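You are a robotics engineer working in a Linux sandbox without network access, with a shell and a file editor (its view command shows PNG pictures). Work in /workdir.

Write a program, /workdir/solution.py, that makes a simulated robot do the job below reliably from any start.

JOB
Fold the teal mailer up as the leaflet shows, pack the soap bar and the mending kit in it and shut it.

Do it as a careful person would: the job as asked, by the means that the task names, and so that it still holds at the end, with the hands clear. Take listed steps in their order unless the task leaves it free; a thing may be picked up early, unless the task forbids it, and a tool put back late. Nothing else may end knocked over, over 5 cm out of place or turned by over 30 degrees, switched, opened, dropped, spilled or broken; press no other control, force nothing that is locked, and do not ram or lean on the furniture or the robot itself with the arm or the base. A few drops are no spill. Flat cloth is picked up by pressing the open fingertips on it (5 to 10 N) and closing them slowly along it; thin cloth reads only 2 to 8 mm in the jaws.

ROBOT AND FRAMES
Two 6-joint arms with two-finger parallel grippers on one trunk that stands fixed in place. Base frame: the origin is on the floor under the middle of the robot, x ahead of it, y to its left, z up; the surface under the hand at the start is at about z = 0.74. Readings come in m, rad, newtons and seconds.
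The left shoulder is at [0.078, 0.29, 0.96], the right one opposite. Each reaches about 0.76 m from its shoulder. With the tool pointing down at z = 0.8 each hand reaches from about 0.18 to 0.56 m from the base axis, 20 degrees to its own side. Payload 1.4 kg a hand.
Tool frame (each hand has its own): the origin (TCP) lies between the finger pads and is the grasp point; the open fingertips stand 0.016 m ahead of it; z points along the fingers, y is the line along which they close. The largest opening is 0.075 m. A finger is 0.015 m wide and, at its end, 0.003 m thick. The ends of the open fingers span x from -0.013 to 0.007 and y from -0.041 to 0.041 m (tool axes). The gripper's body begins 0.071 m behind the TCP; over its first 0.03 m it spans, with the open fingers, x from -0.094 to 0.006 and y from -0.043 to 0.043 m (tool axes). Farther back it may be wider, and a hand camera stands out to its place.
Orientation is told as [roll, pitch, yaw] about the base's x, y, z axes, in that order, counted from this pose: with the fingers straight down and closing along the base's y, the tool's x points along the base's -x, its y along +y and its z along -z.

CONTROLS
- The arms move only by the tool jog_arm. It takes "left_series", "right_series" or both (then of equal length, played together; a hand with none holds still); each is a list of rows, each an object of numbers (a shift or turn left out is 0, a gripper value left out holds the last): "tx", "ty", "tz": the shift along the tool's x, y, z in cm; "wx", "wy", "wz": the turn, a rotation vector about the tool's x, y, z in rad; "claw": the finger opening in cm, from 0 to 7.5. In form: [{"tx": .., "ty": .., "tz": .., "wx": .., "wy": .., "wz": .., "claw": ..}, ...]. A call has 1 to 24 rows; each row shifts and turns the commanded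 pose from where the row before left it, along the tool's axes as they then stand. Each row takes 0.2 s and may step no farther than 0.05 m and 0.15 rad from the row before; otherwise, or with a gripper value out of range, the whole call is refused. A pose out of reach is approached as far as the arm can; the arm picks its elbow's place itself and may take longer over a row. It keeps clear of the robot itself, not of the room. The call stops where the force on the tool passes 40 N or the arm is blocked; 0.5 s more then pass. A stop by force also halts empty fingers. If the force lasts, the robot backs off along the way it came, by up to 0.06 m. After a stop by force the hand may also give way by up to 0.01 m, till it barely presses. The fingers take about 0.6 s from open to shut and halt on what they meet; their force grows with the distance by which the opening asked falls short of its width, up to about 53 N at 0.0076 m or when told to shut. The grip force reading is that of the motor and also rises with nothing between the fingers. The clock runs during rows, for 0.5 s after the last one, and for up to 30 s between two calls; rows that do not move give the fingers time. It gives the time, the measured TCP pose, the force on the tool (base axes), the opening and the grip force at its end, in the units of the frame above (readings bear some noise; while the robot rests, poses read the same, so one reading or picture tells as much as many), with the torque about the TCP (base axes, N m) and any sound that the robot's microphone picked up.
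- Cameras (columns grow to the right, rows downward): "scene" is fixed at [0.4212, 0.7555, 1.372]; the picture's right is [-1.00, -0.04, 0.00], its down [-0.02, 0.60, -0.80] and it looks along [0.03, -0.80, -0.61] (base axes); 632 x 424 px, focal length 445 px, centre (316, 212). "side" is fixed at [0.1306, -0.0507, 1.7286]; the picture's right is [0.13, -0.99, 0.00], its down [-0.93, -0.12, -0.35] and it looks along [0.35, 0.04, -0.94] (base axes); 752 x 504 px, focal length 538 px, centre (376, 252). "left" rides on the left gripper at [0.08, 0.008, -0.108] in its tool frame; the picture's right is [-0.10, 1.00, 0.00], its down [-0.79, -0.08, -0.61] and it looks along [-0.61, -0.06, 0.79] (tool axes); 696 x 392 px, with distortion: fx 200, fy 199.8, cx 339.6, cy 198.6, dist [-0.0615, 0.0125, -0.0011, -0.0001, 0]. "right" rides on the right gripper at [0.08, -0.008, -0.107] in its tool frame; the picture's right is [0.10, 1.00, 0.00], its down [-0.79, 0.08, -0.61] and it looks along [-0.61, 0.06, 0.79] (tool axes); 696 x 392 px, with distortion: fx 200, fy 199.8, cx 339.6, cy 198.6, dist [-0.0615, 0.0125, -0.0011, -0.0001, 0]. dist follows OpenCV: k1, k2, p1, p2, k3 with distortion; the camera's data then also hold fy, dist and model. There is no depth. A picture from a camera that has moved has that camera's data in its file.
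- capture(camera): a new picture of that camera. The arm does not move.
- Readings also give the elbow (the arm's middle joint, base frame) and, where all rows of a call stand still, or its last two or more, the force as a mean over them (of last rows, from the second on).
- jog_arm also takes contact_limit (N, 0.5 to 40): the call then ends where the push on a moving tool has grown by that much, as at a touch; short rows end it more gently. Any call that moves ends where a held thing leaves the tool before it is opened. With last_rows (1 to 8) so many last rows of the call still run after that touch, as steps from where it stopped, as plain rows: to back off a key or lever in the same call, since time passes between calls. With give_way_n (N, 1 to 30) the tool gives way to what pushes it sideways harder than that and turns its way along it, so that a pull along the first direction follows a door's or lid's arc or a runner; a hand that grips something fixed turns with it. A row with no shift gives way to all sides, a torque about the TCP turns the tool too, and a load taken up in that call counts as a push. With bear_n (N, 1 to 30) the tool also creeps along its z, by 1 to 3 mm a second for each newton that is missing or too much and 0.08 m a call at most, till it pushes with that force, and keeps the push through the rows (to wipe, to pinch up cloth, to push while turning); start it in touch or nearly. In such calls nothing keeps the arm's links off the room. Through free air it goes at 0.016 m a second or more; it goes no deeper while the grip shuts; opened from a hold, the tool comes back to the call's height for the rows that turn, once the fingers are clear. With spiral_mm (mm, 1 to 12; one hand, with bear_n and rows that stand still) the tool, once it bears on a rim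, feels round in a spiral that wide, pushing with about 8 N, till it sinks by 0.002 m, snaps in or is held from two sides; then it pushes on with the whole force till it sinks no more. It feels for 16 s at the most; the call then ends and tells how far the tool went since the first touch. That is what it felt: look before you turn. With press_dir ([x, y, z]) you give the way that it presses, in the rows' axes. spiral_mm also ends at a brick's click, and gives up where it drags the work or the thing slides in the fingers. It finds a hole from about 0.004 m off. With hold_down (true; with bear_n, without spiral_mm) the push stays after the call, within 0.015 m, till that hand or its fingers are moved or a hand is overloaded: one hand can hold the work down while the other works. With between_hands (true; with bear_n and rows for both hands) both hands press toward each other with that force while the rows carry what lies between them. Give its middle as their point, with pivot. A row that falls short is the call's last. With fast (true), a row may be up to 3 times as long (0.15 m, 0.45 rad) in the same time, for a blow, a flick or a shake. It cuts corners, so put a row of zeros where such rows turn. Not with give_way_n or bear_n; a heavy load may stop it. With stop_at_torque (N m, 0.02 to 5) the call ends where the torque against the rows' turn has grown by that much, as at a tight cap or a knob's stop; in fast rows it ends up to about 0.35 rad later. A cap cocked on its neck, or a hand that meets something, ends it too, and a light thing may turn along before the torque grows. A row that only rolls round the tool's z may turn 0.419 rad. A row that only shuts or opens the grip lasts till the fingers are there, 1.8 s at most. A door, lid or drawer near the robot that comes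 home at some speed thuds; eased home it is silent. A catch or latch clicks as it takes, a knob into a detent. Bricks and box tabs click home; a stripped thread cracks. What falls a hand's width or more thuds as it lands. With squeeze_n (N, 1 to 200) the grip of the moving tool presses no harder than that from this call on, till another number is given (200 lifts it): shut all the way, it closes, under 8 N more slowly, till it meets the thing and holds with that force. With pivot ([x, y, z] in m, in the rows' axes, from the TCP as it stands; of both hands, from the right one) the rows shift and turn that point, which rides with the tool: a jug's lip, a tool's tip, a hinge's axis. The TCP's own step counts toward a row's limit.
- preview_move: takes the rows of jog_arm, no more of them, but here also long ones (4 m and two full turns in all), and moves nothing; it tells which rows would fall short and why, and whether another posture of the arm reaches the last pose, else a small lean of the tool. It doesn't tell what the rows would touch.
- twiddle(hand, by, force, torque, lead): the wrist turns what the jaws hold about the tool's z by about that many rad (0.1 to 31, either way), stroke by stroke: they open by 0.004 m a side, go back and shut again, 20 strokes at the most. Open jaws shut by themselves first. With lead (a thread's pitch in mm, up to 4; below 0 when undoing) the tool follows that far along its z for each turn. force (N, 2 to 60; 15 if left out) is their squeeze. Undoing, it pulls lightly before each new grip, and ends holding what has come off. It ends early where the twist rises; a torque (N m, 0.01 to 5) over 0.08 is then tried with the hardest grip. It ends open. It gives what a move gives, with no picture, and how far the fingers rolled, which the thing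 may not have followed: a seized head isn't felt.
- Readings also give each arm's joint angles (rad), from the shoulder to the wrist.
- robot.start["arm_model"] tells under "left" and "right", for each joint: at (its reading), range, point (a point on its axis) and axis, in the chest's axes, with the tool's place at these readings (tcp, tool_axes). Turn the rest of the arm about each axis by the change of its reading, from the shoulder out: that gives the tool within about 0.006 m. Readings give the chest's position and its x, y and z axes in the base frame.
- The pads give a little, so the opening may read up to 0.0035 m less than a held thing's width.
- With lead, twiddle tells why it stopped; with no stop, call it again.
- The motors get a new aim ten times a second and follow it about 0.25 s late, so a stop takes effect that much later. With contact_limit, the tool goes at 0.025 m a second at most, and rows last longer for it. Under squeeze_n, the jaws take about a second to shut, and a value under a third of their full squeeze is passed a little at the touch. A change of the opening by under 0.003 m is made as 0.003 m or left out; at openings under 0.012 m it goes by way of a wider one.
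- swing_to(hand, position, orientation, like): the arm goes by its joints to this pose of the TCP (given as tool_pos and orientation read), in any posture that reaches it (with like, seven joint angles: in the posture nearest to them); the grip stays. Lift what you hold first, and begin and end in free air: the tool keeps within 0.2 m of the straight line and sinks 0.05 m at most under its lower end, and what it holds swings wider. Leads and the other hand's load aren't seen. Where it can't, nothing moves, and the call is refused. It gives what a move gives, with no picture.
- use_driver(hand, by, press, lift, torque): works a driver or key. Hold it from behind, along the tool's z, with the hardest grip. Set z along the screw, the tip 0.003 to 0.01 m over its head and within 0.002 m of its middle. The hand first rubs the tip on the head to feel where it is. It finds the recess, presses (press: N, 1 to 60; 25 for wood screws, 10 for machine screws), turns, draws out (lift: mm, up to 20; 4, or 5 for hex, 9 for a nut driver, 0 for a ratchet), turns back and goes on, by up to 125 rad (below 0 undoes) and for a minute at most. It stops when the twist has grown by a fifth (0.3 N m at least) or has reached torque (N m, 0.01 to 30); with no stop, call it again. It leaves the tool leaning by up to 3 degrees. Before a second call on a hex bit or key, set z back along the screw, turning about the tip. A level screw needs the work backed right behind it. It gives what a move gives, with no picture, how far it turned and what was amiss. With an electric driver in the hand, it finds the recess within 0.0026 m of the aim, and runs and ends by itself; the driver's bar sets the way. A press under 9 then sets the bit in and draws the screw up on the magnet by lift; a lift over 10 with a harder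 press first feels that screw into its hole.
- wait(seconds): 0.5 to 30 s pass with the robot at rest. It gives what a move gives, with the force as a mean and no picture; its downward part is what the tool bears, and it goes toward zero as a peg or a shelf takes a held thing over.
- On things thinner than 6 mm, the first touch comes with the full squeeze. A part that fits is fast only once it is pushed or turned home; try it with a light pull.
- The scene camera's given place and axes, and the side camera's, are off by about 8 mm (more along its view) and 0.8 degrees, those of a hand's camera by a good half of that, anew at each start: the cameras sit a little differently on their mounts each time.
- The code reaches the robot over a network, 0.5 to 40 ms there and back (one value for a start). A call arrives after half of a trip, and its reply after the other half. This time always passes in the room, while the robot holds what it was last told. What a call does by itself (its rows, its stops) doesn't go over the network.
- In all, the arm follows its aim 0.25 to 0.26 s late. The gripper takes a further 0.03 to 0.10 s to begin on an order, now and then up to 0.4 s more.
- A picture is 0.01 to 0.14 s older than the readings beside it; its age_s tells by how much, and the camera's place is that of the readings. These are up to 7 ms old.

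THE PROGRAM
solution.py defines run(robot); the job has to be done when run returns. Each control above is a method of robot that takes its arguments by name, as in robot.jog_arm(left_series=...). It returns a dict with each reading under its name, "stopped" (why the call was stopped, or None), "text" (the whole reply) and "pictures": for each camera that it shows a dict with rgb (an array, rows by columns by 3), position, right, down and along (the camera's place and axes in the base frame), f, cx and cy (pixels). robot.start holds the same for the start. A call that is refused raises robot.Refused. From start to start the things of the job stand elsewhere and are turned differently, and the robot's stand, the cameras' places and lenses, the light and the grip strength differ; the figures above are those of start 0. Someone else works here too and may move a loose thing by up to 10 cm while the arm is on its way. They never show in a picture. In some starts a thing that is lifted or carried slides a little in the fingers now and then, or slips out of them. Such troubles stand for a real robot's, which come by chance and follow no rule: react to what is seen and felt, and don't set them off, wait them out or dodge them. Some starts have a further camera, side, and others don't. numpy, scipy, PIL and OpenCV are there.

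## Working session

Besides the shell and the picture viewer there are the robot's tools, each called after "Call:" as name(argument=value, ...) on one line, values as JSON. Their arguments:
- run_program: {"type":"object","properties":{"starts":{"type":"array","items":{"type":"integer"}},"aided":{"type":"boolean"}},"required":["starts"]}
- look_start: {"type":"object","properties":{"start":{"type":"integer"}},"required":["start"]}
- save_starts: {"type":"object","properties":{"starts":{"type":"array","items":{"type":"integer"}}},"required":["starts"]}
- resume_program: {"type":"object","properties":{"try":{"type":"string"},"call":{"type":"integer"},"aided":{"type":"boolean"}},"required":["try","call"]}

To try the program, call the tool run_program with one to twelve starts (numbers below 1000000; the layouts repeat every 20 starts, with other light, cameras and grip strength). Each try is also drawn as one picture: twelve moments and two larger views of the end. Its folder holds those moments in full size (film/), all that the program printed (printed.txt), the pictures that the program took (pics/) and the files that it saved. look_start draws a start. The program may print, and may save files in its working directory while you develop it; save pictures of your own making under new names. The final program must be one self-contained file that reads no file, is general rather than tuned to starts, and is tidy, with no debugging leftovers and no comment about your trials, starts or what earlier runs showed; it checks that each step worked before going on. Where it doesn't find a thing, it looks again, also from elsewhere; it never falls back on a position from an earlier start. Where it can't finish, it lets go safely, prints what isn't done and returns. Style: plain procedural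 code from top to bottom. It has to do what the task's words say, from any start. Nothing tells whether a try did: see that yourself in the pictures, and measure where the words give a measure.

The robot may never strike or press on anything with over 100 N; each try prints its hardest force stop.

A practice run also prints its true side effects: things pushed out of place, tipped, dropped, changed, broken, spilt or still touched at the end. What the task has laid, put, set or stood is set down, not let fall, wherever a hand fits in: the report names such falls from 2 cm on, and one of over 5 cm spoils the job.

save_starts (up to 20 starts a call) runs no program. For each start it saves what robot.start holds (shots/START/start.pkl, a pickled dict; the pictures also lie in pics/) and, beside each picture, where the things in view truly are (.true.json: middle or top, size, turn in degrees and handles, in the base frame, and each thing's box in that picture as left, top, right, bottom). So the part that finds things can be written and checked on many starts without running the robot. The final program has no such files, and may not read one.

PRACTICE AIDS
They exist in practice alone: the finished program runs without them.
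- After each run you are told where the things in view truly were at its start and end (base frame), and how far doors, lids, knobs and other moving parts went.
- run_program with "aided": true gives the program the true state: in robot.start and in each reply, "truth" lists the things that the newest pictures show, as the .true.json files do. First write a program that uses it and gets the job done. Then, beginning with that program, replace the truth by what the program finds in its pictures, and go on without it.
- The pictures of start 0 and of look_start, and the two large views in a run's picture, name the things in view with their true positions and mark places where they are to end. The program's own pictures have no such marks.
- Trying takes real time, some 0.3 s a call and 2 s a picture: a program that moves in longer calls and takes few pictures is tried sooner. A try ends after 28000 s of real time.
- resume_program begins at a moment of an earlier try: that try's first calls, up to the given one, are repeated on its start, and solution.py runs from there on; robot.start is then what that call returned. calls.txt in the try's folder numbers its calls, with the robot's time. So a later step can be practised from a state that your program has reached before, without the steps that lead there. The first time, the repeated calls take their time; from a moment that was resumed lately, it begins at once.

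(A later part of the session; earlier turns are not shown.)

```bash
cd /workdir/dev; cat p/a_base.py
```

```text
"""Fold the teal mailer, pack the soap bar and the mending kit in it, and shut it.

Lengths are in mm, angles in degrees (joint angles in rad) and forces in N. Places are given in
the mailer's frame unless said otherwise: its origin is on the table under the middle of the
mailer's floor, u points toward the lid, v to the left and z up. A hand, or a side of the mailer,
is named by its sign s: +1 is left and -1 is right.
"""
import itertools
import re
from collections import Counter, namedtuple
from contextlib import suppress
from functools import partial
from types import SimpleNamespace

import cv2
import numpy as np
from scipy.ndimage import map_coordinates
from scipy.optimize import least_squares
from scipy.spatial.transform import Rotation

LEFT, RIGHT = 1, -1
SIDES = (LEFT, RIGHT)
HAND = {LEFT: "left", RIGHT: "right"}
TABLE_Z = 740.0
DOWN = np.diag([-1.0, 1.0, -1.0])

S = SimpleNamespace()  # what the program knows of the robot and of the things


class Trouble(Exception):
    """A step cannot go on as planned."""


# ---------------------------------------------------------------- geometry

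def sind(a):
    return np.sin(np.radians(a))


def cosd(a):
    return np.cos(np.radians(a))


def vec(*a):
    return np.array(a, float)


def unit(a):
    return a / (np.linalg.norm(a, axis=-1, keepdims=True) + 1e-12)


def rot(rotvec):
    return cv2.Rodrigues(np.asarray(rotvec, float))[0]


def rotvec(axes):
    return cv2.Rodrigues(np.ascontiguousarray(axes))[0].ravel()


def rx(a):
    return rot([np.radians(a), 0, 0])


def ry(a):
    return rot([0, np.radians(a), 0])


def rz(a):
    return rot([0, 0, np.radians(a)])


def to_base(p, belief=None):
    """A place in the mailer's frame, told in the base frame."""
    x, y, yaw = (S.belief if belief is None else belief)[:3]
    return p @ rz(yaw).T + vec(x, y, TABLE_Z)


def from_base(p, belief=None):
    """A place in the base frame, told in the mailer's frame."""
    x, y, yaw = (S.belief if belief is None else belief)[:3]
    return (p - vec(x, y, TABLE_Z)) @ rz(yaw)


# ---------------------------------------------------------------- the mailer's shape

CARD = 3.0
LOCKED = (90, 81, 98)  # the creases of a finished side: outer wall, wall top, inner wall
Panel = namedtuple("Panel", "name parent hinge axis range outline")


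def rectangle(u0, u1, v0, v1):
    return [(u0, v0), (u1, v0), (u1, v1), (u0, v1)]


def list_panels():
    """The panels of the flat blank, each after the one that it hangs on."""
    tuck = [(222, 72.5), (259, 72.5), (273, 67), (279, 53)]
    ear = [(58, 85), (114, 85), (113.5, 110), (99, 135), (61, 135), (58, 132)]
    wing = [(120, 77), (124.5, 95), (132, 105), (143, 115), (164, 131), (197, 131), (215.5, 77)]
    inner = [(-51.5, 158), (51.5, 158), (48.5, 220), (-48.5, 220)]
    rows = [("floor", None, (0, 0), (0, 1), (0, 0), rectangle(-54, 54, -88, 88)),
            ("front", "floor", (-54, 0), (0, 1), (0, 105), rectangle(-116.5, -54, -85, 85)),
            ("back", "floor", (54, 0), (0, -1), (0, 105), rectangle(54, 117, -85, 85)),
            ("lid", "back", (117, 0), (0, -1), (-44, 93), rectangle(117, 222, -77, 77)),
            ("tuck", "lid", (222, 0), (0, -1), (-8, 93), tuck + [(u, -v) for u, v in tuck[::-1]])]
    for s in SIDES:
        for name, parent, hinge, limits, outline in (
                ("front ear", "front", 85, (-56, 109), [(-u, v) for u, v in ear]),
                ("back ear", "back", 85, (-56, 109), ear),
                ("wing", "lid", 77, (-20, 109), wing),
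                ("outer", "floor", 88, (-2, 91), rectangle(-55.5, 55.5, 88, 151.4)),
                ("top", ("outer", s), 151.4, (0, 93), rectangle(-52, 52, 151.4, 158)),
                ("inner", ("top", s), 158, (0, 105), inner)):
            rows.append(((name, s), parent, (0, s * hinge), (s, 0), limits, [(u, s * v) for u, v in outline]))
    return [Panel(name, parent, vec(*hinge, CARD / 2), vec(*axis, 0), limits, vec(*outline))
            for name, parent, hinge, axis, limits, outline in rows]


PANELS = list_panels()
INDEX = {panel.name: k for k, panel in enumerate(PANELS)}


def describe_panels():
    """Each panel's bounding planes, points along its rims, and the creases that move it."""
    planes, rims, moved_by = [], [], np.eye(len(PANELS), dtype=bool)
    for k, panel in enumerate(PANELS):
        if panel.parent:
            moved_by[k] |= moved_by[INDEX[panel.parent]]
        creases = [p for p in PANELS[1:] if panel.name in (p.name, p.parent)]
        corners = np.c_[panel.outline, np.zeros(len(panel.outline))]
        faces = [(0, 0, 1, CARD, True), (0, 0, -1, 0, True)]
        for a, b in zip(corners, np.roll(corners, -1, 0)):
            along = unit(b - a)
            out = np.cross(along, [0, 0, 1])
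            out *= np.sign(out @ (a - corners.mean(0)))
            creased = any(abs(along @ p.axis) > 0.999 and abs(out @ (a - p.hinge)) < 0.1 for p in creases)
            faces.append((*out, out @ a + 0.8 * creased, creased))
            count = int(np.linalg.norm(b - a) / 6)
            for i, z in itertools.product(range(count), (0, CARD)):
                rims.append((*(a + (b - a) * (i + 0.5) / count + 0.8 * creased * out + [0, 0, z]), *along, k))
        planes.append(vec(*faces))
    return planes, vec(*rims), moved_by


PLANES, RIMS, MOVED_BY = describe_panels()


def panel_frames(folds):
    """Axes and origins that carry the flat panels to where these folds put them."""
    axes, origins = np.tile(np.eye(3), (len(PANELS), 1, 1)), np.zeros((len(PANELS), 3))
    for k, panel in enumerate(PANELS[1:], 1):
        parent, turn = INDEX[panel.parent], rot(panel.axis * np.radians(folds[k]))
        axes[k] = axes[parent] @ turn
        origins[k] = axes[parent] @ (panel.hinge - turn @ panel.hinge) + origins[parent]
    return axes, origins


def panel_corners(folds):
    return [np.c_[panel.outline, np.full(len(panel.outline), CARD / 2)] @ axes.T + origin
            for panel, axes, origin in zip(PANELS, *panel_frames(folds))]


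def panel_points(folds):
    """Points spread over the faces of all panels."""
    return np.vstack([c.mean(0) + share * (points - c.mean(0)) for c in panel_corners(folds)
                      for share, points in ((0.8, c), (0.8, (c + np.roll(c, 1, 0)) / 2), (0.35, c))])


def fold(name):
    return S.folds[INDEX[name]]


# ---------------------------------------------------------------- the arms

JOINTS = [0, 1, 3, 4, 5, 6]  # the joints that move, among the seven that are read
STIFFNESS = vec(75, 72, 75, 10, 10, 10)  # N m per rad
FRICTION_LAG = np.radians([0.22, 0.75, 0.65, 0.47, 0.42, 0.27])
TIP = vec(0, 0, 16)

# The belief holds the mailer's x, y and yaw and, for each arm, the errors of its joints (6), of
# its shoulder's place (3), of its camera's axes (3) and place (3), and its shoulder's lean (2).
ARM_PART = {LEFT: slice(3, 20), RIGHT: slice(20, 37)}
ARM_DOUBT = vec(*[1.2] * 6, *[5] * 3, *[0.5] * 3, *[0.8] * 3, 1, 1)
ARM_DRIFT = vec(*[0.04] * 3, *[0.08] * 3, *[0.15] * 3, *[0] * 8)

Pose = namedtuple("Pose", "place axes opening wrench")


def read_arm(start, s):
    model, chest = start["arm_model"][HAND[s]], vec(*start["chest position"])
    return SimpleNamespace(
        rest=vec(*model["at"])[JOINTS], range=vec(*model["range"])[JOINTS],
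        points=(vec(*model["point"])[JOINTS] + chest) * 1000, axes=unit(vec(*model["axis"])[JOINTS]),
        tool=(vec(*model["tcp"]) + chest) * 1000, tool_axes=rot(rotvec_of(vec(*model["tool_axes"]).T)))


def rotvec_of(rounded_axes):
    return Rotation.from_matrix(rounded_axes).as_rotvec()


def forward(s, joints):
    """The TCP's place and axes in the base frame, and the Jacobian there."""
    arm, turn, shift, axes, points = S.arms[s], np.eye(3), np.zeros(3), [], []
    for axis, point, angle in zip(arm.axes, arm.points, joints - arm.rest):
        axes.append(turn @ axis)
        points.append(turn @ point + shift)
        turn = turn @ rot(axis * angle)
        shift = points[-1] - turn @ point
    place = turn @ arm.tool + shift
    return place, turn @ arm.tool_axes, np.vstack([np.cross(axes, place - vec(*points)).T, vec(*axes).T])


def inverse(s, place, axes, joints):
    """Joints for a pose, and by how much the fingertips miss it. At a joint's end the tool leans."""
    low, high = S.arms[s].range.T + vec(0.05, -0.05)[:, None]
    low[2] = max(low[2], 0.26)  # an arm stretched straight sticks
    for _ in range(40):
        p, a, jacobian = forward(s, joints)
        jacobian[:3] += np.cross(jacobian[3:].T, a @ TIP).T
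        jacobian[3:] *= 30
        error = np.r_[place + axes @ TIP - p - a @ TIP, 30 * rotvec(axes @ a.T)]
        free = np.ones(6)
        for _ in range(2):
            usable = jacobian * free
            step = np.linalg.solve(usable.T @ usable + np.eye(6), usable.T @ error)
            free[((joints <= low) & (step < 0)) | ((joints >= high) & (step > 0))] = 0
        if abs(step).max() < 2e-5:
            break
        joints = np.clip(joints + step * min(1, 0.3 / abs(step).max()), low, high)
    return joints, np.linalg.norm(error[:3]) + 0.3 * np.linalg.norm(error[3:])


def read_tool(s, reply):
    axes = Rotation.from_euler("xyz", reply[HAND[s] + "_orientation"]).as_matrix() @ DOWN
    return vec(*reply[HAND[s] + "_tool_pos"]) * 1000, axes


def read_joints(s):
    """The model's joint angles for the tool pose that was read last."""
    place, axes = read_tool(s, S.reply)
    joints = vec(*S.reply[HAND[s] + "_joint angles"])[JOINTS]
    for _ in range(4):
        p, a, jacobian = forward(s, joints)
        joints = joints + np.linalg.lstsq(jacobian, np.r_[place - p, rotvec(axes @ a.T)], rcond=1e-6)[0]
    return joints


def joint_errors(s, joints, belief):
    """How far the links lie from what the motors read: fixed offsets, and the wrist's sag."""
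    _, axes, jacobian = forward(s, joints)
    lift = jacobian[2] + np.cross(jacobian[3:].T, axes @ vec(-40, 0, -110))[:, 2]
    return np.radians(belief[ARM_PART[s]][:6] - 0.0066 * lift * vec(0, 0, 0, 1, 1, 0))


def shoulder(s, belief):
    """The turn and shift that carry the model's arm to where the true arm stands."""
    errors, origin = belief[ARM_PART[s]], S.arms[s].points[0]
    lean = rot(np.radians([errors[15], errors[16], 0]))
    return lean, origin - lean @ origin + errors[6:9]


def tool_pose(s, joints, belief):
    place, axes, _ = forward(s, joints + joint_errors(s, joints, belief))
    lean, shift = shoulder(s, belief)
    return from_base(lean @ place + shift, belief), rz(-belief[2]) @ lean @ axes


def joints_for(s, place, axes, near):
    lean, shift = shoulder(s, S.belief)
    joints, miss = inverse(s, (to_base(place) - shift) @ lean, lean.T @ rz(S.belief[2]) @ axes,
                           near + joint_errors(s, near, S.belief))
    return joints - joint_errors(s, joints, S.belief), miss


def pose(point, axes, opening=0, force=(0, 0, 0), tip=TIP):
    """The pose that brings a point of the fingers (tip, in tool axes) to a place, pushing with a force."""
    lever = axes @ vec(*tip)
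    return Pose(vec(*point) - lever, axes, opening, np.r_[force, np.cross(lever, force) / 1000])


def shifted(p, *by):
    """A pose moved by some way, without its push."""
    return p._replace(place=p.place + vec(*by), wrench=np.zeros(6))


def turned(p, centre, turn):
    return p._replace(place=centre + turn @ (p.place - centre), axes=turn @ p.axes)


def upright(s, tilt=0, pitch=0):
    """Jaws closing along v; the wrist tilted to its own side and pitched toward the robot."""
    return rx(-s * tilt) @ ry(-pitch) @ DOWN


def leaning(s, lean, toward, spin):
    """The wrist leant toward a bearing (0 the robot, 90 its own side), and spun about the fingers."""
    return rz(-s * toward) @ ry(-lean) @ rz(s * (toward + spin)) @ DOWN


def aim(s):
    """The pose that a hand was last sent to."""
    arm = S.arms[s]
    return Pose(*tool_pose(s, arm.aim, S.belief), arm.opening, arm.wrench)


def fingertips(s):
    place, axes = tool_pose(s, read_joints(s), S.belief)
    return place + axes @ TIP


def opening(s):
    return S.reply[HAND[s] + "_opening"] * 1000


def call(control, **arguments):
    try:
        reply = getattr(S.robot, control)(**arguments)
    except S.robot.Refused as why:
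        raise Trouble(f"the robot refused a call: {why}") from None
    if "left_tool_pos" in reply:
        S.reply = reply
    S.clicks += sum(line.count("click") for line in reply["text"].splitlines() if "heard" in line)
    return reply


def command(s):
    """Joint commands that make a soft arm stay at its aim against friction and give its push."""
    arm, yaw = S.arms[s], rz(S.belief[2])
    wrench = np.r_[yaw @ arm.wrench[:3] / 1000, yaw @ arm.wrench[3:]]
    joints = arm.aim + forward(s, arm.aim)[2].T @ wrench / STIFFNESS + arm.lag
    return np.clip(joints, arm.range[:, 0] + 0.005, arm.range[:, 1] - 0.005)


def move(paths, speed=150, turn=0.7, rest=0, **options):
    """Take the hands through their lists of poses, in step with each other."""
    paths = {s: [path] if isinstance(path, Pose) else path for s, path in paths.items()}
    plan, last = {s: [] for s in paths}, {s: aim(s) for s in paths}
    before = {s: dict(vars(S.arms[s])) for s in paths}
    for i in range(max(map(len, paths.values()))):
        goals = {s: path[min(i, len(path) - 1)] for s, path in paths.items()}
        count = int(np.ceil(max(rows_needed(s, last[s], goals[s], speed, turn) for s in paths)))
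        for (s, b), row in itertools.product(goals.items(), range(count)):
            arm, a, t = S.arms[s], last[s], (row + 1) / count
            joints, miss = joints_for(s, a.place + t * (b.place - a.place),
                                      a.axes @ rot(t * rotvec(a.axes.T @ b.axes)), arm.aim)
            if miss > 6:
                for side in paths:
                    vars(S.arms[side]).update(before[side])
                raise Trouble(f"a pose is out of the {HAND[s]} arm's reach")
            arm.lag = np.clip(arm.lag + 6 * (joints - arm.aim), -FRICTION_LAG, FRICTION_LAG)
            arm.aim, arm.wrench = joints, a.wrench + t * (b.wrench - a.wrench)
            arm.opening = a.opening + t * (b.opening - a.opening)
            plan[s].append((command(s), arm.opening))
        last = goals
    play({s: rows + rows[-1:] * rest for s, rows in plan.items()}, **options)


def steer(s, path):
    """Take a hand through poses one by one, making up each time for how far its fingertips missed the last."""
    offset = np.zeros(3)
    for goal in path:
        move({s: goal._replace(place=goal.place + offset)}, speed=40, turn=0.4)
        offset = np.clip(offset + 0.7 * (goal.place + goal.axes @ TIP - fingertips(s)), -18, 18)


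def rows_needed(s, a, b, speed, turn):
    near = joints_for(s, a.place, a.axes, S.arms[s].aim)[0]
    far = joints_for(s, b.place, b.axes, near)[0]
    return max(1, np.linalg.norm(b.place - a.place) / (0.2 * speed), abs(far - near).max() / (0.2 * turn),
               np.linalg.norm(rotvec(a.axes.T @ b.axes)) / min(0.2 * turn, 0.1),
               np.linalg.norm(b.wrench[:3] - a.wrench[:3]) / 3)


def play(plan, **options):
    """Send planned joint commands and openings as rows of jog_arm."""
    shortfall, resting = 0, [f"({HAND[s]} hand)" for s in SIDES if s not in plan] * 2
    while any(plan.values()):
        series = {HAND[s] + "_series": [row_to(s, *step) for step in steps[:24]] for s, steps in plan.items()}
        reply = call("jog_arm", **series, **options)
        for metres in re.findall(r"short by ([\d.]+) m", reply["text"]):
            shortfall = max(shortfall, 1000 * float(metres))
            for s in plan:
                S.arms[s].adrift = True
        why = reply["stopped"]
        if not why:
            plan = {s: steps[24:] for s, steps in plan.items()}
            continue
        # A stop leaves both arms' commands where the arms are. The move goes on if only
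        # card has left the fingers or, twice at most, if a jolt has reached the hand that holds the box.
        harmless = ("left the tool" in why and not S.held) or (resting and resting.pop() in why)
        row = re.search(r"row (\d+)", why) if harmless else None
        length = max(map(len, plan.values()))
        for s, arm in S.arms.items():
            steps = plan.get(s, [(arm.sent, arm.opening)] * length)
            arm.sent, arm.adrift = read_joints(s), True
            if row:
                steps = steps[min(int(row[1]), length) - 1:]
                plan[s] = [(arm.sent + t * (steps[0][0] - arm.sent), steps[0][1]) for t in (0.2, 0.4, 0.6, 0.8)] + steps
            else:
                arm.aim, arm.wrench, arm.lag, arm.opening = arm.sent, np.zeros(6), np.zeros(6), min(opening(s), 75)
        if not row:
            raise Trouble(f"a move was cut short ({why})")
    if shortfall > 22:
        raise Trouble("a move fell short")


def row_to(s, joints, claw):
    """The next row toward a joint command. What is too much for one row is left to the following ones."""
    def step():
        (a, a_axes, _), (b, b_axes, _) = forward(s, arm.sent), forward(s, joints)
        return (b - a) @ a_axes / 10, rotvec(a_axes.T @ b_axes)

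    arm = S.arms[s]
    joints = arm.sent + (joints - arm.sent) / max(1, *(np.linalg.norm(step(), axis=1) / (4.7, 0.14)))
    values, arm.sent = np.append(step(), np.clip(claw, 0, 75) / 10), joints
    return dict(zip(("tx", "ty", "tz", "wx", "wy", "wz", "claw"), values.tolist()))


def realign(s):
    """Rows are steps, so errors stay: tell a hand in free air its commanded pose outright."""
    arm = S.arms[s]
    place, axes, _ = forward(s, arm.sent)
    call("swing_to", hand=HAND[s], position=(place / 1000).tolist(), like=np.insert(arm.sent, 2, 0).tolist(),
         orientation=Rotation.from_matrix(axes @ DOWN).as_euler("xyz").tolist())
    arm.adrift = False
```

```bash
cd /workdir/dev; cat p/d_steps.py | sed -n 1,400p
```

```text
# ---------------------------------------------------------------- holding and sliding the mailer

WALL_X, LID_X = 435, 390  # how far ahead of the robot the mailer stands for its walls, and for its lid


def down(force):
    return vec(0, 0, -force)


def sideways(s, lean=25):
    """Jaws closing along u and the camera outward: the hand fits between front and back wall."""
    return leaning(s, lean, 90, -90)


def bear_down(s, point, axes, force, claw=0, tip=TIP):
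    """Come down on a place from above and go on pressing it."""
    touch = pose(point, axes, claw, tip=tip)
    move({s: [shifted(touch, 0, 0, max(90 - point[2], 30)), shifted(touch, 0, 0, 11)]})
    move({s: [touch, pose(point, axes, claw, down(force), tip)]}, speed=40, turn=0.3)


def lift_off(s, height=90):
    move({s: [shifted(aim(s), 0, 0, 0), shifted(aim(s), 0, 0, height)]}, speed=80)


def beside(s):
    """Where a hand turns its body inward before it reaches into the box."""
    return pose((-25, s * 150, 125), sideways(s))


def hold_floor(s, u=5, v=40, lean=27):
    move({s: beside(s)})
    bear_down(s, (u, s * v, CARD), sideways(s, lean), 19)


def release_floor(s):
    lift_off(s)
    move({s: beside(s)})


def curl(s):
    return fold(("top", s)) + fold(("inner", s))


def side_done(s):
    """Whether an outer wall stands, with its inner wall down inside it."""
    return fold(("outer", s)) > 84 and curl(s) > 140


def half_rolled(s):
    return not side_done(s) and (fold(("outer", s)) > 12 or curl(s) > 55)


def drag_contact(s, turn):
    """Where and how a hand bears on the mailer to slide it: point, axes, opening and tip."""
    if side_done(s):
        return vec(0, s * 83, 67), sideways(s, 20), 50, (-3, 0, 16)
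    if half_rolled(s):
        return vec(0, s * 35, CARD), sideways(s, 25), 0, TIP
    if max(fold("back"), fold("front")) > 20:
        return vec(0, s * 118, CARD), sideways(s, 30), 0, TIP
    frame = rz(-S.belief[2] - turn / 2)
    wish = frame @ vec(0, s * 80, 0) + vec(400 - S.belief[0], -S.belief[1], 0) @ rz(S.belief[2]) * 0.4
    choices = np.clip(wish, (-35, -135, CARD), (35, 135, CARD)), np.clip(wish, (-90, -65, CARD), (190, 65, CARD))
    return min(choices, key=lambda p: np.linalg.norm(p - wish)), frame @ upright(s, 20, 10), 0, TIP


def drag(x, force=4.5):
    """Slide the mailer toward its place square before the robot, with both hands bearing on it."""
    turn = np.clip(-S.belief[2], -50, 50)
    contacts = {s: drag_contact(s, turn) for s in SIDES}

    def along(s, share, height=0, push=0, pull=0):
        point, axes, claw, tip = contacts[s]
        way = from_base(vec(x, 0, TABLE_Z))
        here, there = (rz(turn * t) @ point + way * t for t in (share, share + 0.01))
        return pose(here + (0, 0, height), rz(turn * share) @ axes, claw, down(push) + pull * unit(there - here), tip)

    move({s: [along(s, 0, 125 - contacts[s][0][2]), along(s, 0, 30)] for s in SIDES})
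    glance(*SIDES)
    move({s: [along(s, 0), along(s, 0, push=force)] for s in SIDES}, speed=40, turn=0.3)
    move({s: [along(s, t, 0, force, 0.55 * force) for t in np.linspace(0, 1, 6)] for s in SIDES}, speed=60, turn=0.3)
    ends = {s: along(s, 1, 0, force, 0.55 * force) for s in SIDES}
    behind = {s: (ends[s].place + ends[s].axes @ TIP - fingertips(s)) * (1, 1, 0) for s in SIDES}
    move({s: ends[s]._replace(place=ends[s].place + np.clip(behind[s], -15, 15)) for s in SIDES}, speed=40)
    move({s: [along(s, 1, push=2), along(s, 1), along(s, 1, 125 - contacts[s][0][2])] for s in SIDES}, speed=80)
    S.belief[:3] = x, 0, S.belief[2] + turn


def in_place(x, drags, tries):
    """Whether the mailer stands near enough to its place, after so many drags in a row and tries of the step."""
    leeway = 45 if any(map(half_rolled, SIDES)) else 22 if drags == 0 and tries < 2 else 10 + 3 * drags
    return S.belief[0] > 358 and (abs(S.belief[:3] - (x, 0, 0)) < (leeway, leeway, leeway / 2.6)).all()


# ---------------------------------------------------------------- the front and back walls

def curl_flaps():
    """Bend the ends of both side flaps up a little, so that a finger gets under them."""
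    def outer_finger(s, v, z, inward=0, downward=0):
        return pose((0, s * v, z), upright(s, 8, 5), 75, (0, -s * inward, -downward), (5, s * 37.5, 16))

    def arc(s, angle, force, radius=67):
        return outer_finger(s, 151.4 + radius * cosd(angle), radius * sind(angle), force * cosd(angle), force * sind(angle))

    move({s: [outer_finger(s, 229, 60), outer_finger(s, 229, 25)] for s in SIDES}, rest=1)
    glance(*SIDES)
    move({s: [outer_finger(s, 229, 0), outer_finger(s, 229, 0, 0, 4), outer_finger(s, 218, 0, 6, 3),
              outer_finger(s, 218, 0, 5, 2)] for s in SIDES}, speed=40, turn=0.3)
    move({s: [outer_finger(s, 217, 12, 5)] + [arc(s, a, 6) for a in (25, 40, 55, 66, 55, 40)]
          + [arc(s, 28, 3), arc(s, 22, 0, 80), outer_finger(s, 232, 70)] for s in SIDES}, speed=60)
    expect({name: angle for s in SIDES for name, angle in ((("top", s), 14), (("inner", s), 4))})


def under_flap(s):
    """The height halfway between the table and the curled end of a side flap."""
    return np.clip(panel_corners(S.folds)[INDEX["inner", s]][2, 2] / 2 - 1, 5, 10)


def flap_grip():
    return pose((0, -196, 27), upright(RIGHT, 52, 8))


def lower_finger(v, z, claw):
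    return pose((0, -v, z), upright(RIGHT, 52, 8), claw, tip=(0, -claw / 2, 16))


def pinch_flap():
    """Take the end of the right side flap by its faces."""
    move({RIGHT: [lower_finger(245, 70, 26), lower_finger(238, 25, 26)]}, rest=1)
    glance(RIGHT)
    z = under_flap(RIGHT)
    move({RIGHT: [lower_finger(230, z, 26), lower_finger(210, z, 26), lower_finger(200, 18, 26), flap_grip()]},
         speed=40, turn=0.3, rest=3)
    if opening(RIGHT) < 1:
        raise Trouble("the side flap is not in the fingers")


def tip_blank(u, angles, turn=0.35):
    """Tilt the blank, held by its flap, about the line across it at u."""
    move({RIGHT: [turned(flap_grip(), vec(u, 0, 0), ry(-angle)) for angle in angles]}, turn=turn)


def release_flap():
    """Sink the lower finger clear of the flap before drawing it out, or it drags the blank along."""
    move({RIGHT: aim(RIGHT)._replace(opening=16)}, rest=2)
    move({RIGHT: [lower_finger(206, 15, 36), lower_finger(211, 10, 50)]}, speed=40)
    move({RIGHT: [lower_finger(228, 10, 50), lower_finger(258, 28, 50), pose((-10, -240, 95), upright(RIGHT, 45), 50)]})


def on_wall(end, angle, radius, v, axes, force=0, gap=4):
    """Shut fingers pushing the back (end +1) or front (-1) wall inward, where it stands at an angle."""
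    up, inward = vec(end * cosd(angle), 0, sind(angle)), vec(-end * sind(angle), 0, cosd(angle))
    return pose(vec(end * 54, v, CARD / 2) + radius * up - gap * inward, axes, 0, force * inward)


def swung(share=1):
    """The turn of the left hand with which it reaches far enough ahead."""
    return rz(share * max(6, 8 - S.belief[2]))


def way_under_lid():
    return [pose((90, 250, 90), upright(LEFT, 30, 10))] + [
        pose((u, v, z), swung() @ upright(LEFT, tilt, pitch)) for u, v, z, tilt, pitch in (
            (165, 175, 45, 52, 8), (170, 140, 25, 55, 2), (170, 100, 25, 62, 2), (170, 55, 25, 66, 2), (170, 55, 45, 66, 2))]


def back_wall_arc(limit):
    return [on_wall(1, angle, radius, v, swung(np.interp(angle, (35, 75), (1, 0))) @ upright(LEFT, tilt, pitch), force, gap)
            for angle, radius, v, tilt, pitch, force, gap in (
                (35, 115, 55, 66, 2, 1, 8), (50, 112, 55, 66, 0, 1.2, 8), (65, 108, 55, 66, 0, 1.5, 8),
                (75, 100, 50, 65, 0, 1.7, 8), (85, 70, 45, 65, 0, 2.2, 8), (100, 55, 45, 62, 0, 3, 8),
                (115, 55, 45, 60, 0, 3.5, 6), (135, 50, 45, 52, 0, 6, 4), (145, 50, 45, 42, -3, 11, 4),
                (154, 50, 45, 33, -7, 16, 4), (163, 50, 45, 26, -10, 21, 4), (168, 50, 45, 26, -10, 23, 4)) if angle <= limit]


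def start_back_wall():
    """Tilt the blank by a side flap to get the left fingers under the lid, and bend the back wall up with them."""
    way = way_under_lid()
    move({LEFT: way[:2]})
    pinch_flap()
    tip_blank(-116, (8, 18))
    move({LEFT: way[2:]}, speed=80)
    tip_blank(-116, (10, 6))
    release_flap()
    move({RIGHT: pose((-25, -130, 120), upright(RIGHT, 15, 25), 75)})
    bear_down(RIGHT, (-15, -15, CARD), upright(RIGHT, 0, 25), 18, 75)  # two fingertips keep the blank from turning
    arc = back_wall_arc(100)
    move({LEFT: arc}, speed=50, turn=0.35, rest=1)
    move({LEFT: [shifted(p, 0, 0, 0) for p in arc[::-1]]}, speed=60)
    move({LEFT: way[::-1]})
    lift_off(RIGHT, 100)
    expect({"back": 45, "lid": 0, ("wing", LEFT): 20})


def raise_back_wall():
    """Fold the back wall far over, as it springs halfway back."""
    hold, axes = (-22, -15, CARD), leaning(RIGHT, 40, 0, -90)
    move({LEFT: way_under_lid()[0], RIGHT: pose((-25, -150, 110), leaning(RIGHT, 30, 30, -45))})
    bear_down(RIGHT, hold, axes, 20)
    glance(LEFT)
    move({LEFT: way_under_lid()[1:]}, speed=100)
    ease = [on_wall(1, a, 50, 45, upright(LEFT, np.interp(a, (120, 160), (58, 28)), np.interp(a, (135, 160), (0, -10))),
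                    max(a - 90, 0) / 7) for a in range(160, 55, -10)]
    for path, speed in ((back_wall_arc(168), 50), (ease, 25)):
        move({LEFT: path, RIGHT: [pose(hold, axes, 0, (np.clip(-0.7 * p.wrench[0], 0, 3), 0, -20)) for p in path]},
             speed=speed, turn=0.35, rest=1)
    move({LEFT: [pose((100, 120, 50), upright(LEFT, 58)), pose((100, 190, 70), upright(LEFT, 50, 5)),
                 pose((20, 220, 120), upright(LEFT, 35, 8))]})
    lift_off(RIGHT, 70)
    move({RIGHT: pose((-35, -150, 120), leaning(RIGHT, 30, 30, -45))})
    expect({"back": 82, "lid": -21, ("back ear", LEFT): -34, ("back ear", RIGHT): -34, ("wing", LEFT): 15})


def start_front_wall():
    """Hold the front wall down and tilt the rest up about its crease, so that its edge stays off the table."""
    move({LEFT: pose((-70, 110, 100), leaning(LEFT, 22, 30, -60))})
    bear_down(LEFT, (-78, 35, CARD), leaning(LEFT, 25, 20, -90), 14)
    pinch_flap()
    tip_blank(-54, (12, 24, 36, 44, 52))
    tip_blank(-54, (40, 30, 22), turn=0.25)
    lift_off(LEFT, 50)
    tip_blank(-54, (12, 2))
    release_flap()
    move({LEFT: pose((-70, 120, 110), leaning(LEFT, 22, 30, -60))})
    expect({"front": 21})


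def raise_front_wall():
    def on_front(angle, force=0):
        return on_wall(-1, angle, 52, np.interp(angle, (100, 140), (35, 53)),
                       leaning(LEFT, np.interp(angle, (145, 160), (42, 36)), np.interp(angle, (100, 140), (25, 45)), -90), force, 4.5)

    hold_floor(RIGHT, 18, 51, 36)
    axes = leaning(LEFT, 38, 25, -90)
    move({LEFT: [pose((-90, 120, 110), leaning(LEFT, 30, 30, -60)), pose((-135, 40, 80), axes), pose((-138, 30, 35), axes)]}, rest=1)
    glance(LEFT)
    move({LEFT: [pose((-127, 27, 7), axes), on_front(15)]}, speed=80)
    move({LEFT: [on_front(angle, force) for angle, force in ((35, 1.9), (55, 2.5), (75, 3.2), (90, 3.7), (105, 4.2), (120, 4.7),
                                                             (132, 5), (145, 10), (154, 15), (163, 20), (168, 22))]},
         speed=60, turn=0.3, rest=1)
    move({LEFT: [on_front(a, max(a - 90, 0) / 7) for a in range(160, 55, -10)]}, speed=25)
    move({LEFT: [pose((-110, 60, 90), leaning(LEFT, 30, 25, -90)), pose((-80, 150, 120), leaning(LEFT, 25, 40, -45))]})
    release_floor(RIGHT)
    expect({"front": 87, ("front ear", LEFT): -40, ("front ear", RIGHT): -40})


# ---------------------------------------------------------------- the ears and the sides

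WALL = {1: "back", -1: "front"}


def moment(angle, length):
    """About what a crease of this length takes to bend, in N mm."""
    return 0.032 * length * min(angle, 0.35 * angle + 7.8)


def turn_ear(s, end):
    """Sweep one ear in, nearly flat against its wall, so that it springs back to square."""
    axes, height, radius = (leaning(s, 55, 40, 30), 13, 40) if end > 0 else (upright(s, 55, 5), 19, 36)
    wall = fold(WALL[end])
    up, inward, outward = vec(end * cosd(wall), 0, sind(wall)), vec(-end * sind(wall), 0, cosd(wall)), vec(0, s, 0)

    def on_ear(angle, effort=1.0):
        along, ahead = cosd(angle) * outward + sind(angle) * inward, cosd(angle) * inward - sind(angle) * outward
        return pose(vec(end * 54, s * 85, CARD / 2) + height * up + radius * along - 8 * ahead, axes, 0,
                    effort * moment(angle, 56) / radius * ahead)

    move({s: [pose((end * 112, s * 160, 75), axes), pose((end * 112, s * 118, height), axes)]})
    last = [on_ear(160, 1.5), on_ear(166, 1.8)] if end > 0 else []
    move({s: [on_ear(-30, 0)] + [on_ear(a) for a in (0, 25, 50, 75, 100, 120, 135, 150)] + last}, speed=60, turn=0.3, rest=1)
    move({s: [on_ear(a, max(a - 80, 0) / 70) for a in range(150, 50, -15)]}, speed=30)
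    move({s: shifted(on_ear(50, 0), 0, s * 45, 55)})
    expect({(WALL[end] + " ear", s): 87, WALL[end]: wall - 5})


def open_ears(s):
    return [end for end in WALL if fold((WALL[end] + " ear", s)) < 75 and not half_rolled(s)]


def turn_ears(s):
    hold_floor(-s)
    move({s: pose((-10, s * 200, 95), upright(s, 45, 5))}, rest=1)
    glance(s)
    for end in open_ears(s):
        turn_ear(s, end)
    release_floor(-s)


def pull_wall(s, end):
    """Take an ear by its faces and turn its wall upright with it: the ear of a leaning wall blocks the side."""
    def on_ear(turn, claw):
        grip = pose((end * 29, s * 86, 42), upright(s, 0, 22), claw)
        return turned(grip, vec(end * 54, 0, CARD / 2), ry(-end * turn))

    turn = 96 - fold(WALL[end])
    move({s: [shifted(on_ear(0, 40), 0, 0, 50), on_ear(0, 40)]}, speed=100)
    move({s: on_ear(0, 0)}, rest=3)
    if opening(s) < 1:
        raise Trouble("the ear is not in the fingers")
    move({s: on_ear(turn, 0)}, turn=0.25, rest=1)
    move({s: on_ear(turn - 6, 0)}, turn=0.25)
    move({s: on_ear(turn - 6, 30)}, rest=2)
    move({s: shifted(aim(s), 0, 0, 55)})
    expect({WALL[end]: 87})


def pull_walls(s):
    hold_floor(-s)
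    move({s: pose((-10, s * 160, 110), upright(s, 25, 15), 40)}, rest=1)
    glance(s)
    for end in WALL:
        pull_wall(s, end)
    move({s: pose((-25, s * 160, 125), upright(s, 15, 15), 40)})
    release_floor(-s)


def walls_upright(s):
    return min(fold("front"), fold("back")) > 83 or half_rolled(s) or side_done(s)


def on_flap(s, outer, curled, tilt, claw, radius, inward, downward, pitch=22):
    """The inner fingertip on the side flap. With no claw given, the other one is beside the outer wall."""
    v, z = vec(88, CARD / 2) + sum(length * vec(cosd(angle), sind(angle)) for length, angle in (
        (63.4, outer), (6.6, outer + curled / 2), (radius, outer + curled), (CARD / 2, outer + curled - 90)))
    claw = min((90.5 - v) / cosd(tilt), 75) if claw is None else claw
    return pose((-8, s * v, z), upright(s, tilt, pitch), claw, (0, -s * inward, -downward), (0, -s * claw / 2, 16))


def on_outer_wall(s, angle, radius, tilt, claw, inward=0, downward=0, gap=2, u=-6):
    """The outer fingertip on the outer wall."""
    point = vec(u, s * (88 + radius * cosd(angle) + gap * sind(angle)), CARD / 2 + radius * sind(angle) - gap * cosd(angle))
    force = inward * vec(0, -s * sind(angle), cosd(angle)) + down(downward)
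    return pose(point, upright(s, tilt, 22), claw, force, (0, s * claw / 2, 16))


def raise_side(s):
    """Stand an outer wall up and bend its flap down inside, from however they lie."""
    outer, curled = fold(("outer", s)), curl(s)
    if curled > 55:
        outer = max(outer, 22)
        move({s: [shifted(on_outer_wall(s, outer, 48, 52, 75), 0, s * 45, 30), on_outer_wall(s, outer, 48, 52, 75, gap=9)]}, speed=80)
        move({s: [on_outer_wall(s, a, 48, 52, 75, max(a - outer, 0) / 15) for a in np.linspace(outer, 90, 5)]}, speed=50)
        move({s: [on_outer_wall(s, 90, 44, 28, 68, 3), on_outer_wall(s, 90, 34, 14, 56, 2, 2),
                  on_flap(s, 90, 120, 10, None, 50, 2, 3), on_flap(s, 90, 140, 8, None, 52, 2, 3)]}, speed=40, turn=0.4)
        return
    lifting = [(15, 25, 55, 0, 49, 0, -1, 8), (40, 25, 55, 0, 46, 1, -1, 10), (65, 30, 55, 40, 44, 1.5, 0, 14), (90, 40, 55, 65, 45, 2, 0, 18)]
    if outer > 12:
        lifting = [(outer - 15, curled, 55, 0, 48, 0, 0, 10)] + [(o, max(c, curled), *rest) for o, c, *rest in lifting if o > outer]
        move({s: [shifted(on_flap(s, *lifting[0]), 0, s * 35, 25)]}, speed=80)
    else:
        move({s: [pose((-8, s * v, under_flap(s) + 1), upright(s, 55, 8)) for v in (232, 208)]}, speed=40, turn=0.3)
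    move({s: [on_flap(s, *step) for step in lifting]}, speed=50, turn=0.4)
    move({s: [on_flap(s, *step) for step in ((92, 65, 50, None, 47, 2, 1), (92, 90, 38, None, 49, 2.5, 2),
                                             (90, 115, 27, None, 50, 3, 3), (90, 140, 16, None, 52, 3, 4))]}, speed=50, turn=0.4)


def astride(s, claw, downward=0, tilt=2, height=12):
    """The fingers on either side of a standing side."""
    return on_outer_wall(s, 90, height, tilt, claw, 0, downward, u=-2)


def latch_side(s):
    """Pinch inner and outer wall together, and let go while leaning outward, so that the tabs find their slots."""
    def on_inner(claw, outward=0, downward=0):
        return pose((-6, s * 80, 16), upright(s, 0, 22), claw, (0, s * outward, -downward), (0, -s * max(claw, 9) / 2, 16))

    move({s: [astride(s, 26, 1, 4), astride(s, 20, 1), astride(s, 15)]}, speed=20, turn=0.3, rest=1)
    move({s: on_inner(0)}, rest=3)
    move({s: on_inner(0, 9, 5)}, rest=1)
    move({s: [on_inner(15, 9, 5), on_inner(18, 8, 7)]}, rest=2)
    move({s: on_inner(18, 3, 3)}, rest=1)
    move({s: [on_inner(18), astride(s, 30)]}, rest=2)
    move({s: shifted(aim(s), 0, 0, 90)})


def press_wall_top(s):
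    """Press on a standing side, harder each time, till both its tabs have clicked."""
    top = pose((0, s * 84, 67), sideways(s, 25), 50, tip=(-3, 0, 16))
    move({s: [shifted(top, -10, s * 25, 45), shifted(top, 0, 0, 12)]})
    for force in (7, 12, 17):
        move({s: [top, top._replace(wrench=np.r_[down(force), 0, 0, 0])]}, speed=40, rest=1)
        if S.clicks >= 2:
            break
    lift_off(s, 45)


def lock_side(s):
    """Raise an outer wall, roll its inner wall down over the ears and seat the tabs."""
    hold_floor(-s)
    lying = not (half_rolled(s) or side_done(s))
    move({s: [pose((-10, s * 210, 95), upright(s, 50, 8)), pose((-8, s * 230, 85), upright(s, 55, 8)),
              pose((-8, s * 238, 30 if lying else 85), upright(s, 55, 8))]}, rest=1)
    glance(s)
    if side_done(s):
        move({s: [shifted(astride(s, 55, height=h), 0, s * 10, 0) for h in (100, 20)]}, speed=80)
    else:
        raise_side(s)
        if fingertips(s)[2] > 50:
            raise Trouble("the inner wall has not gone down")
```

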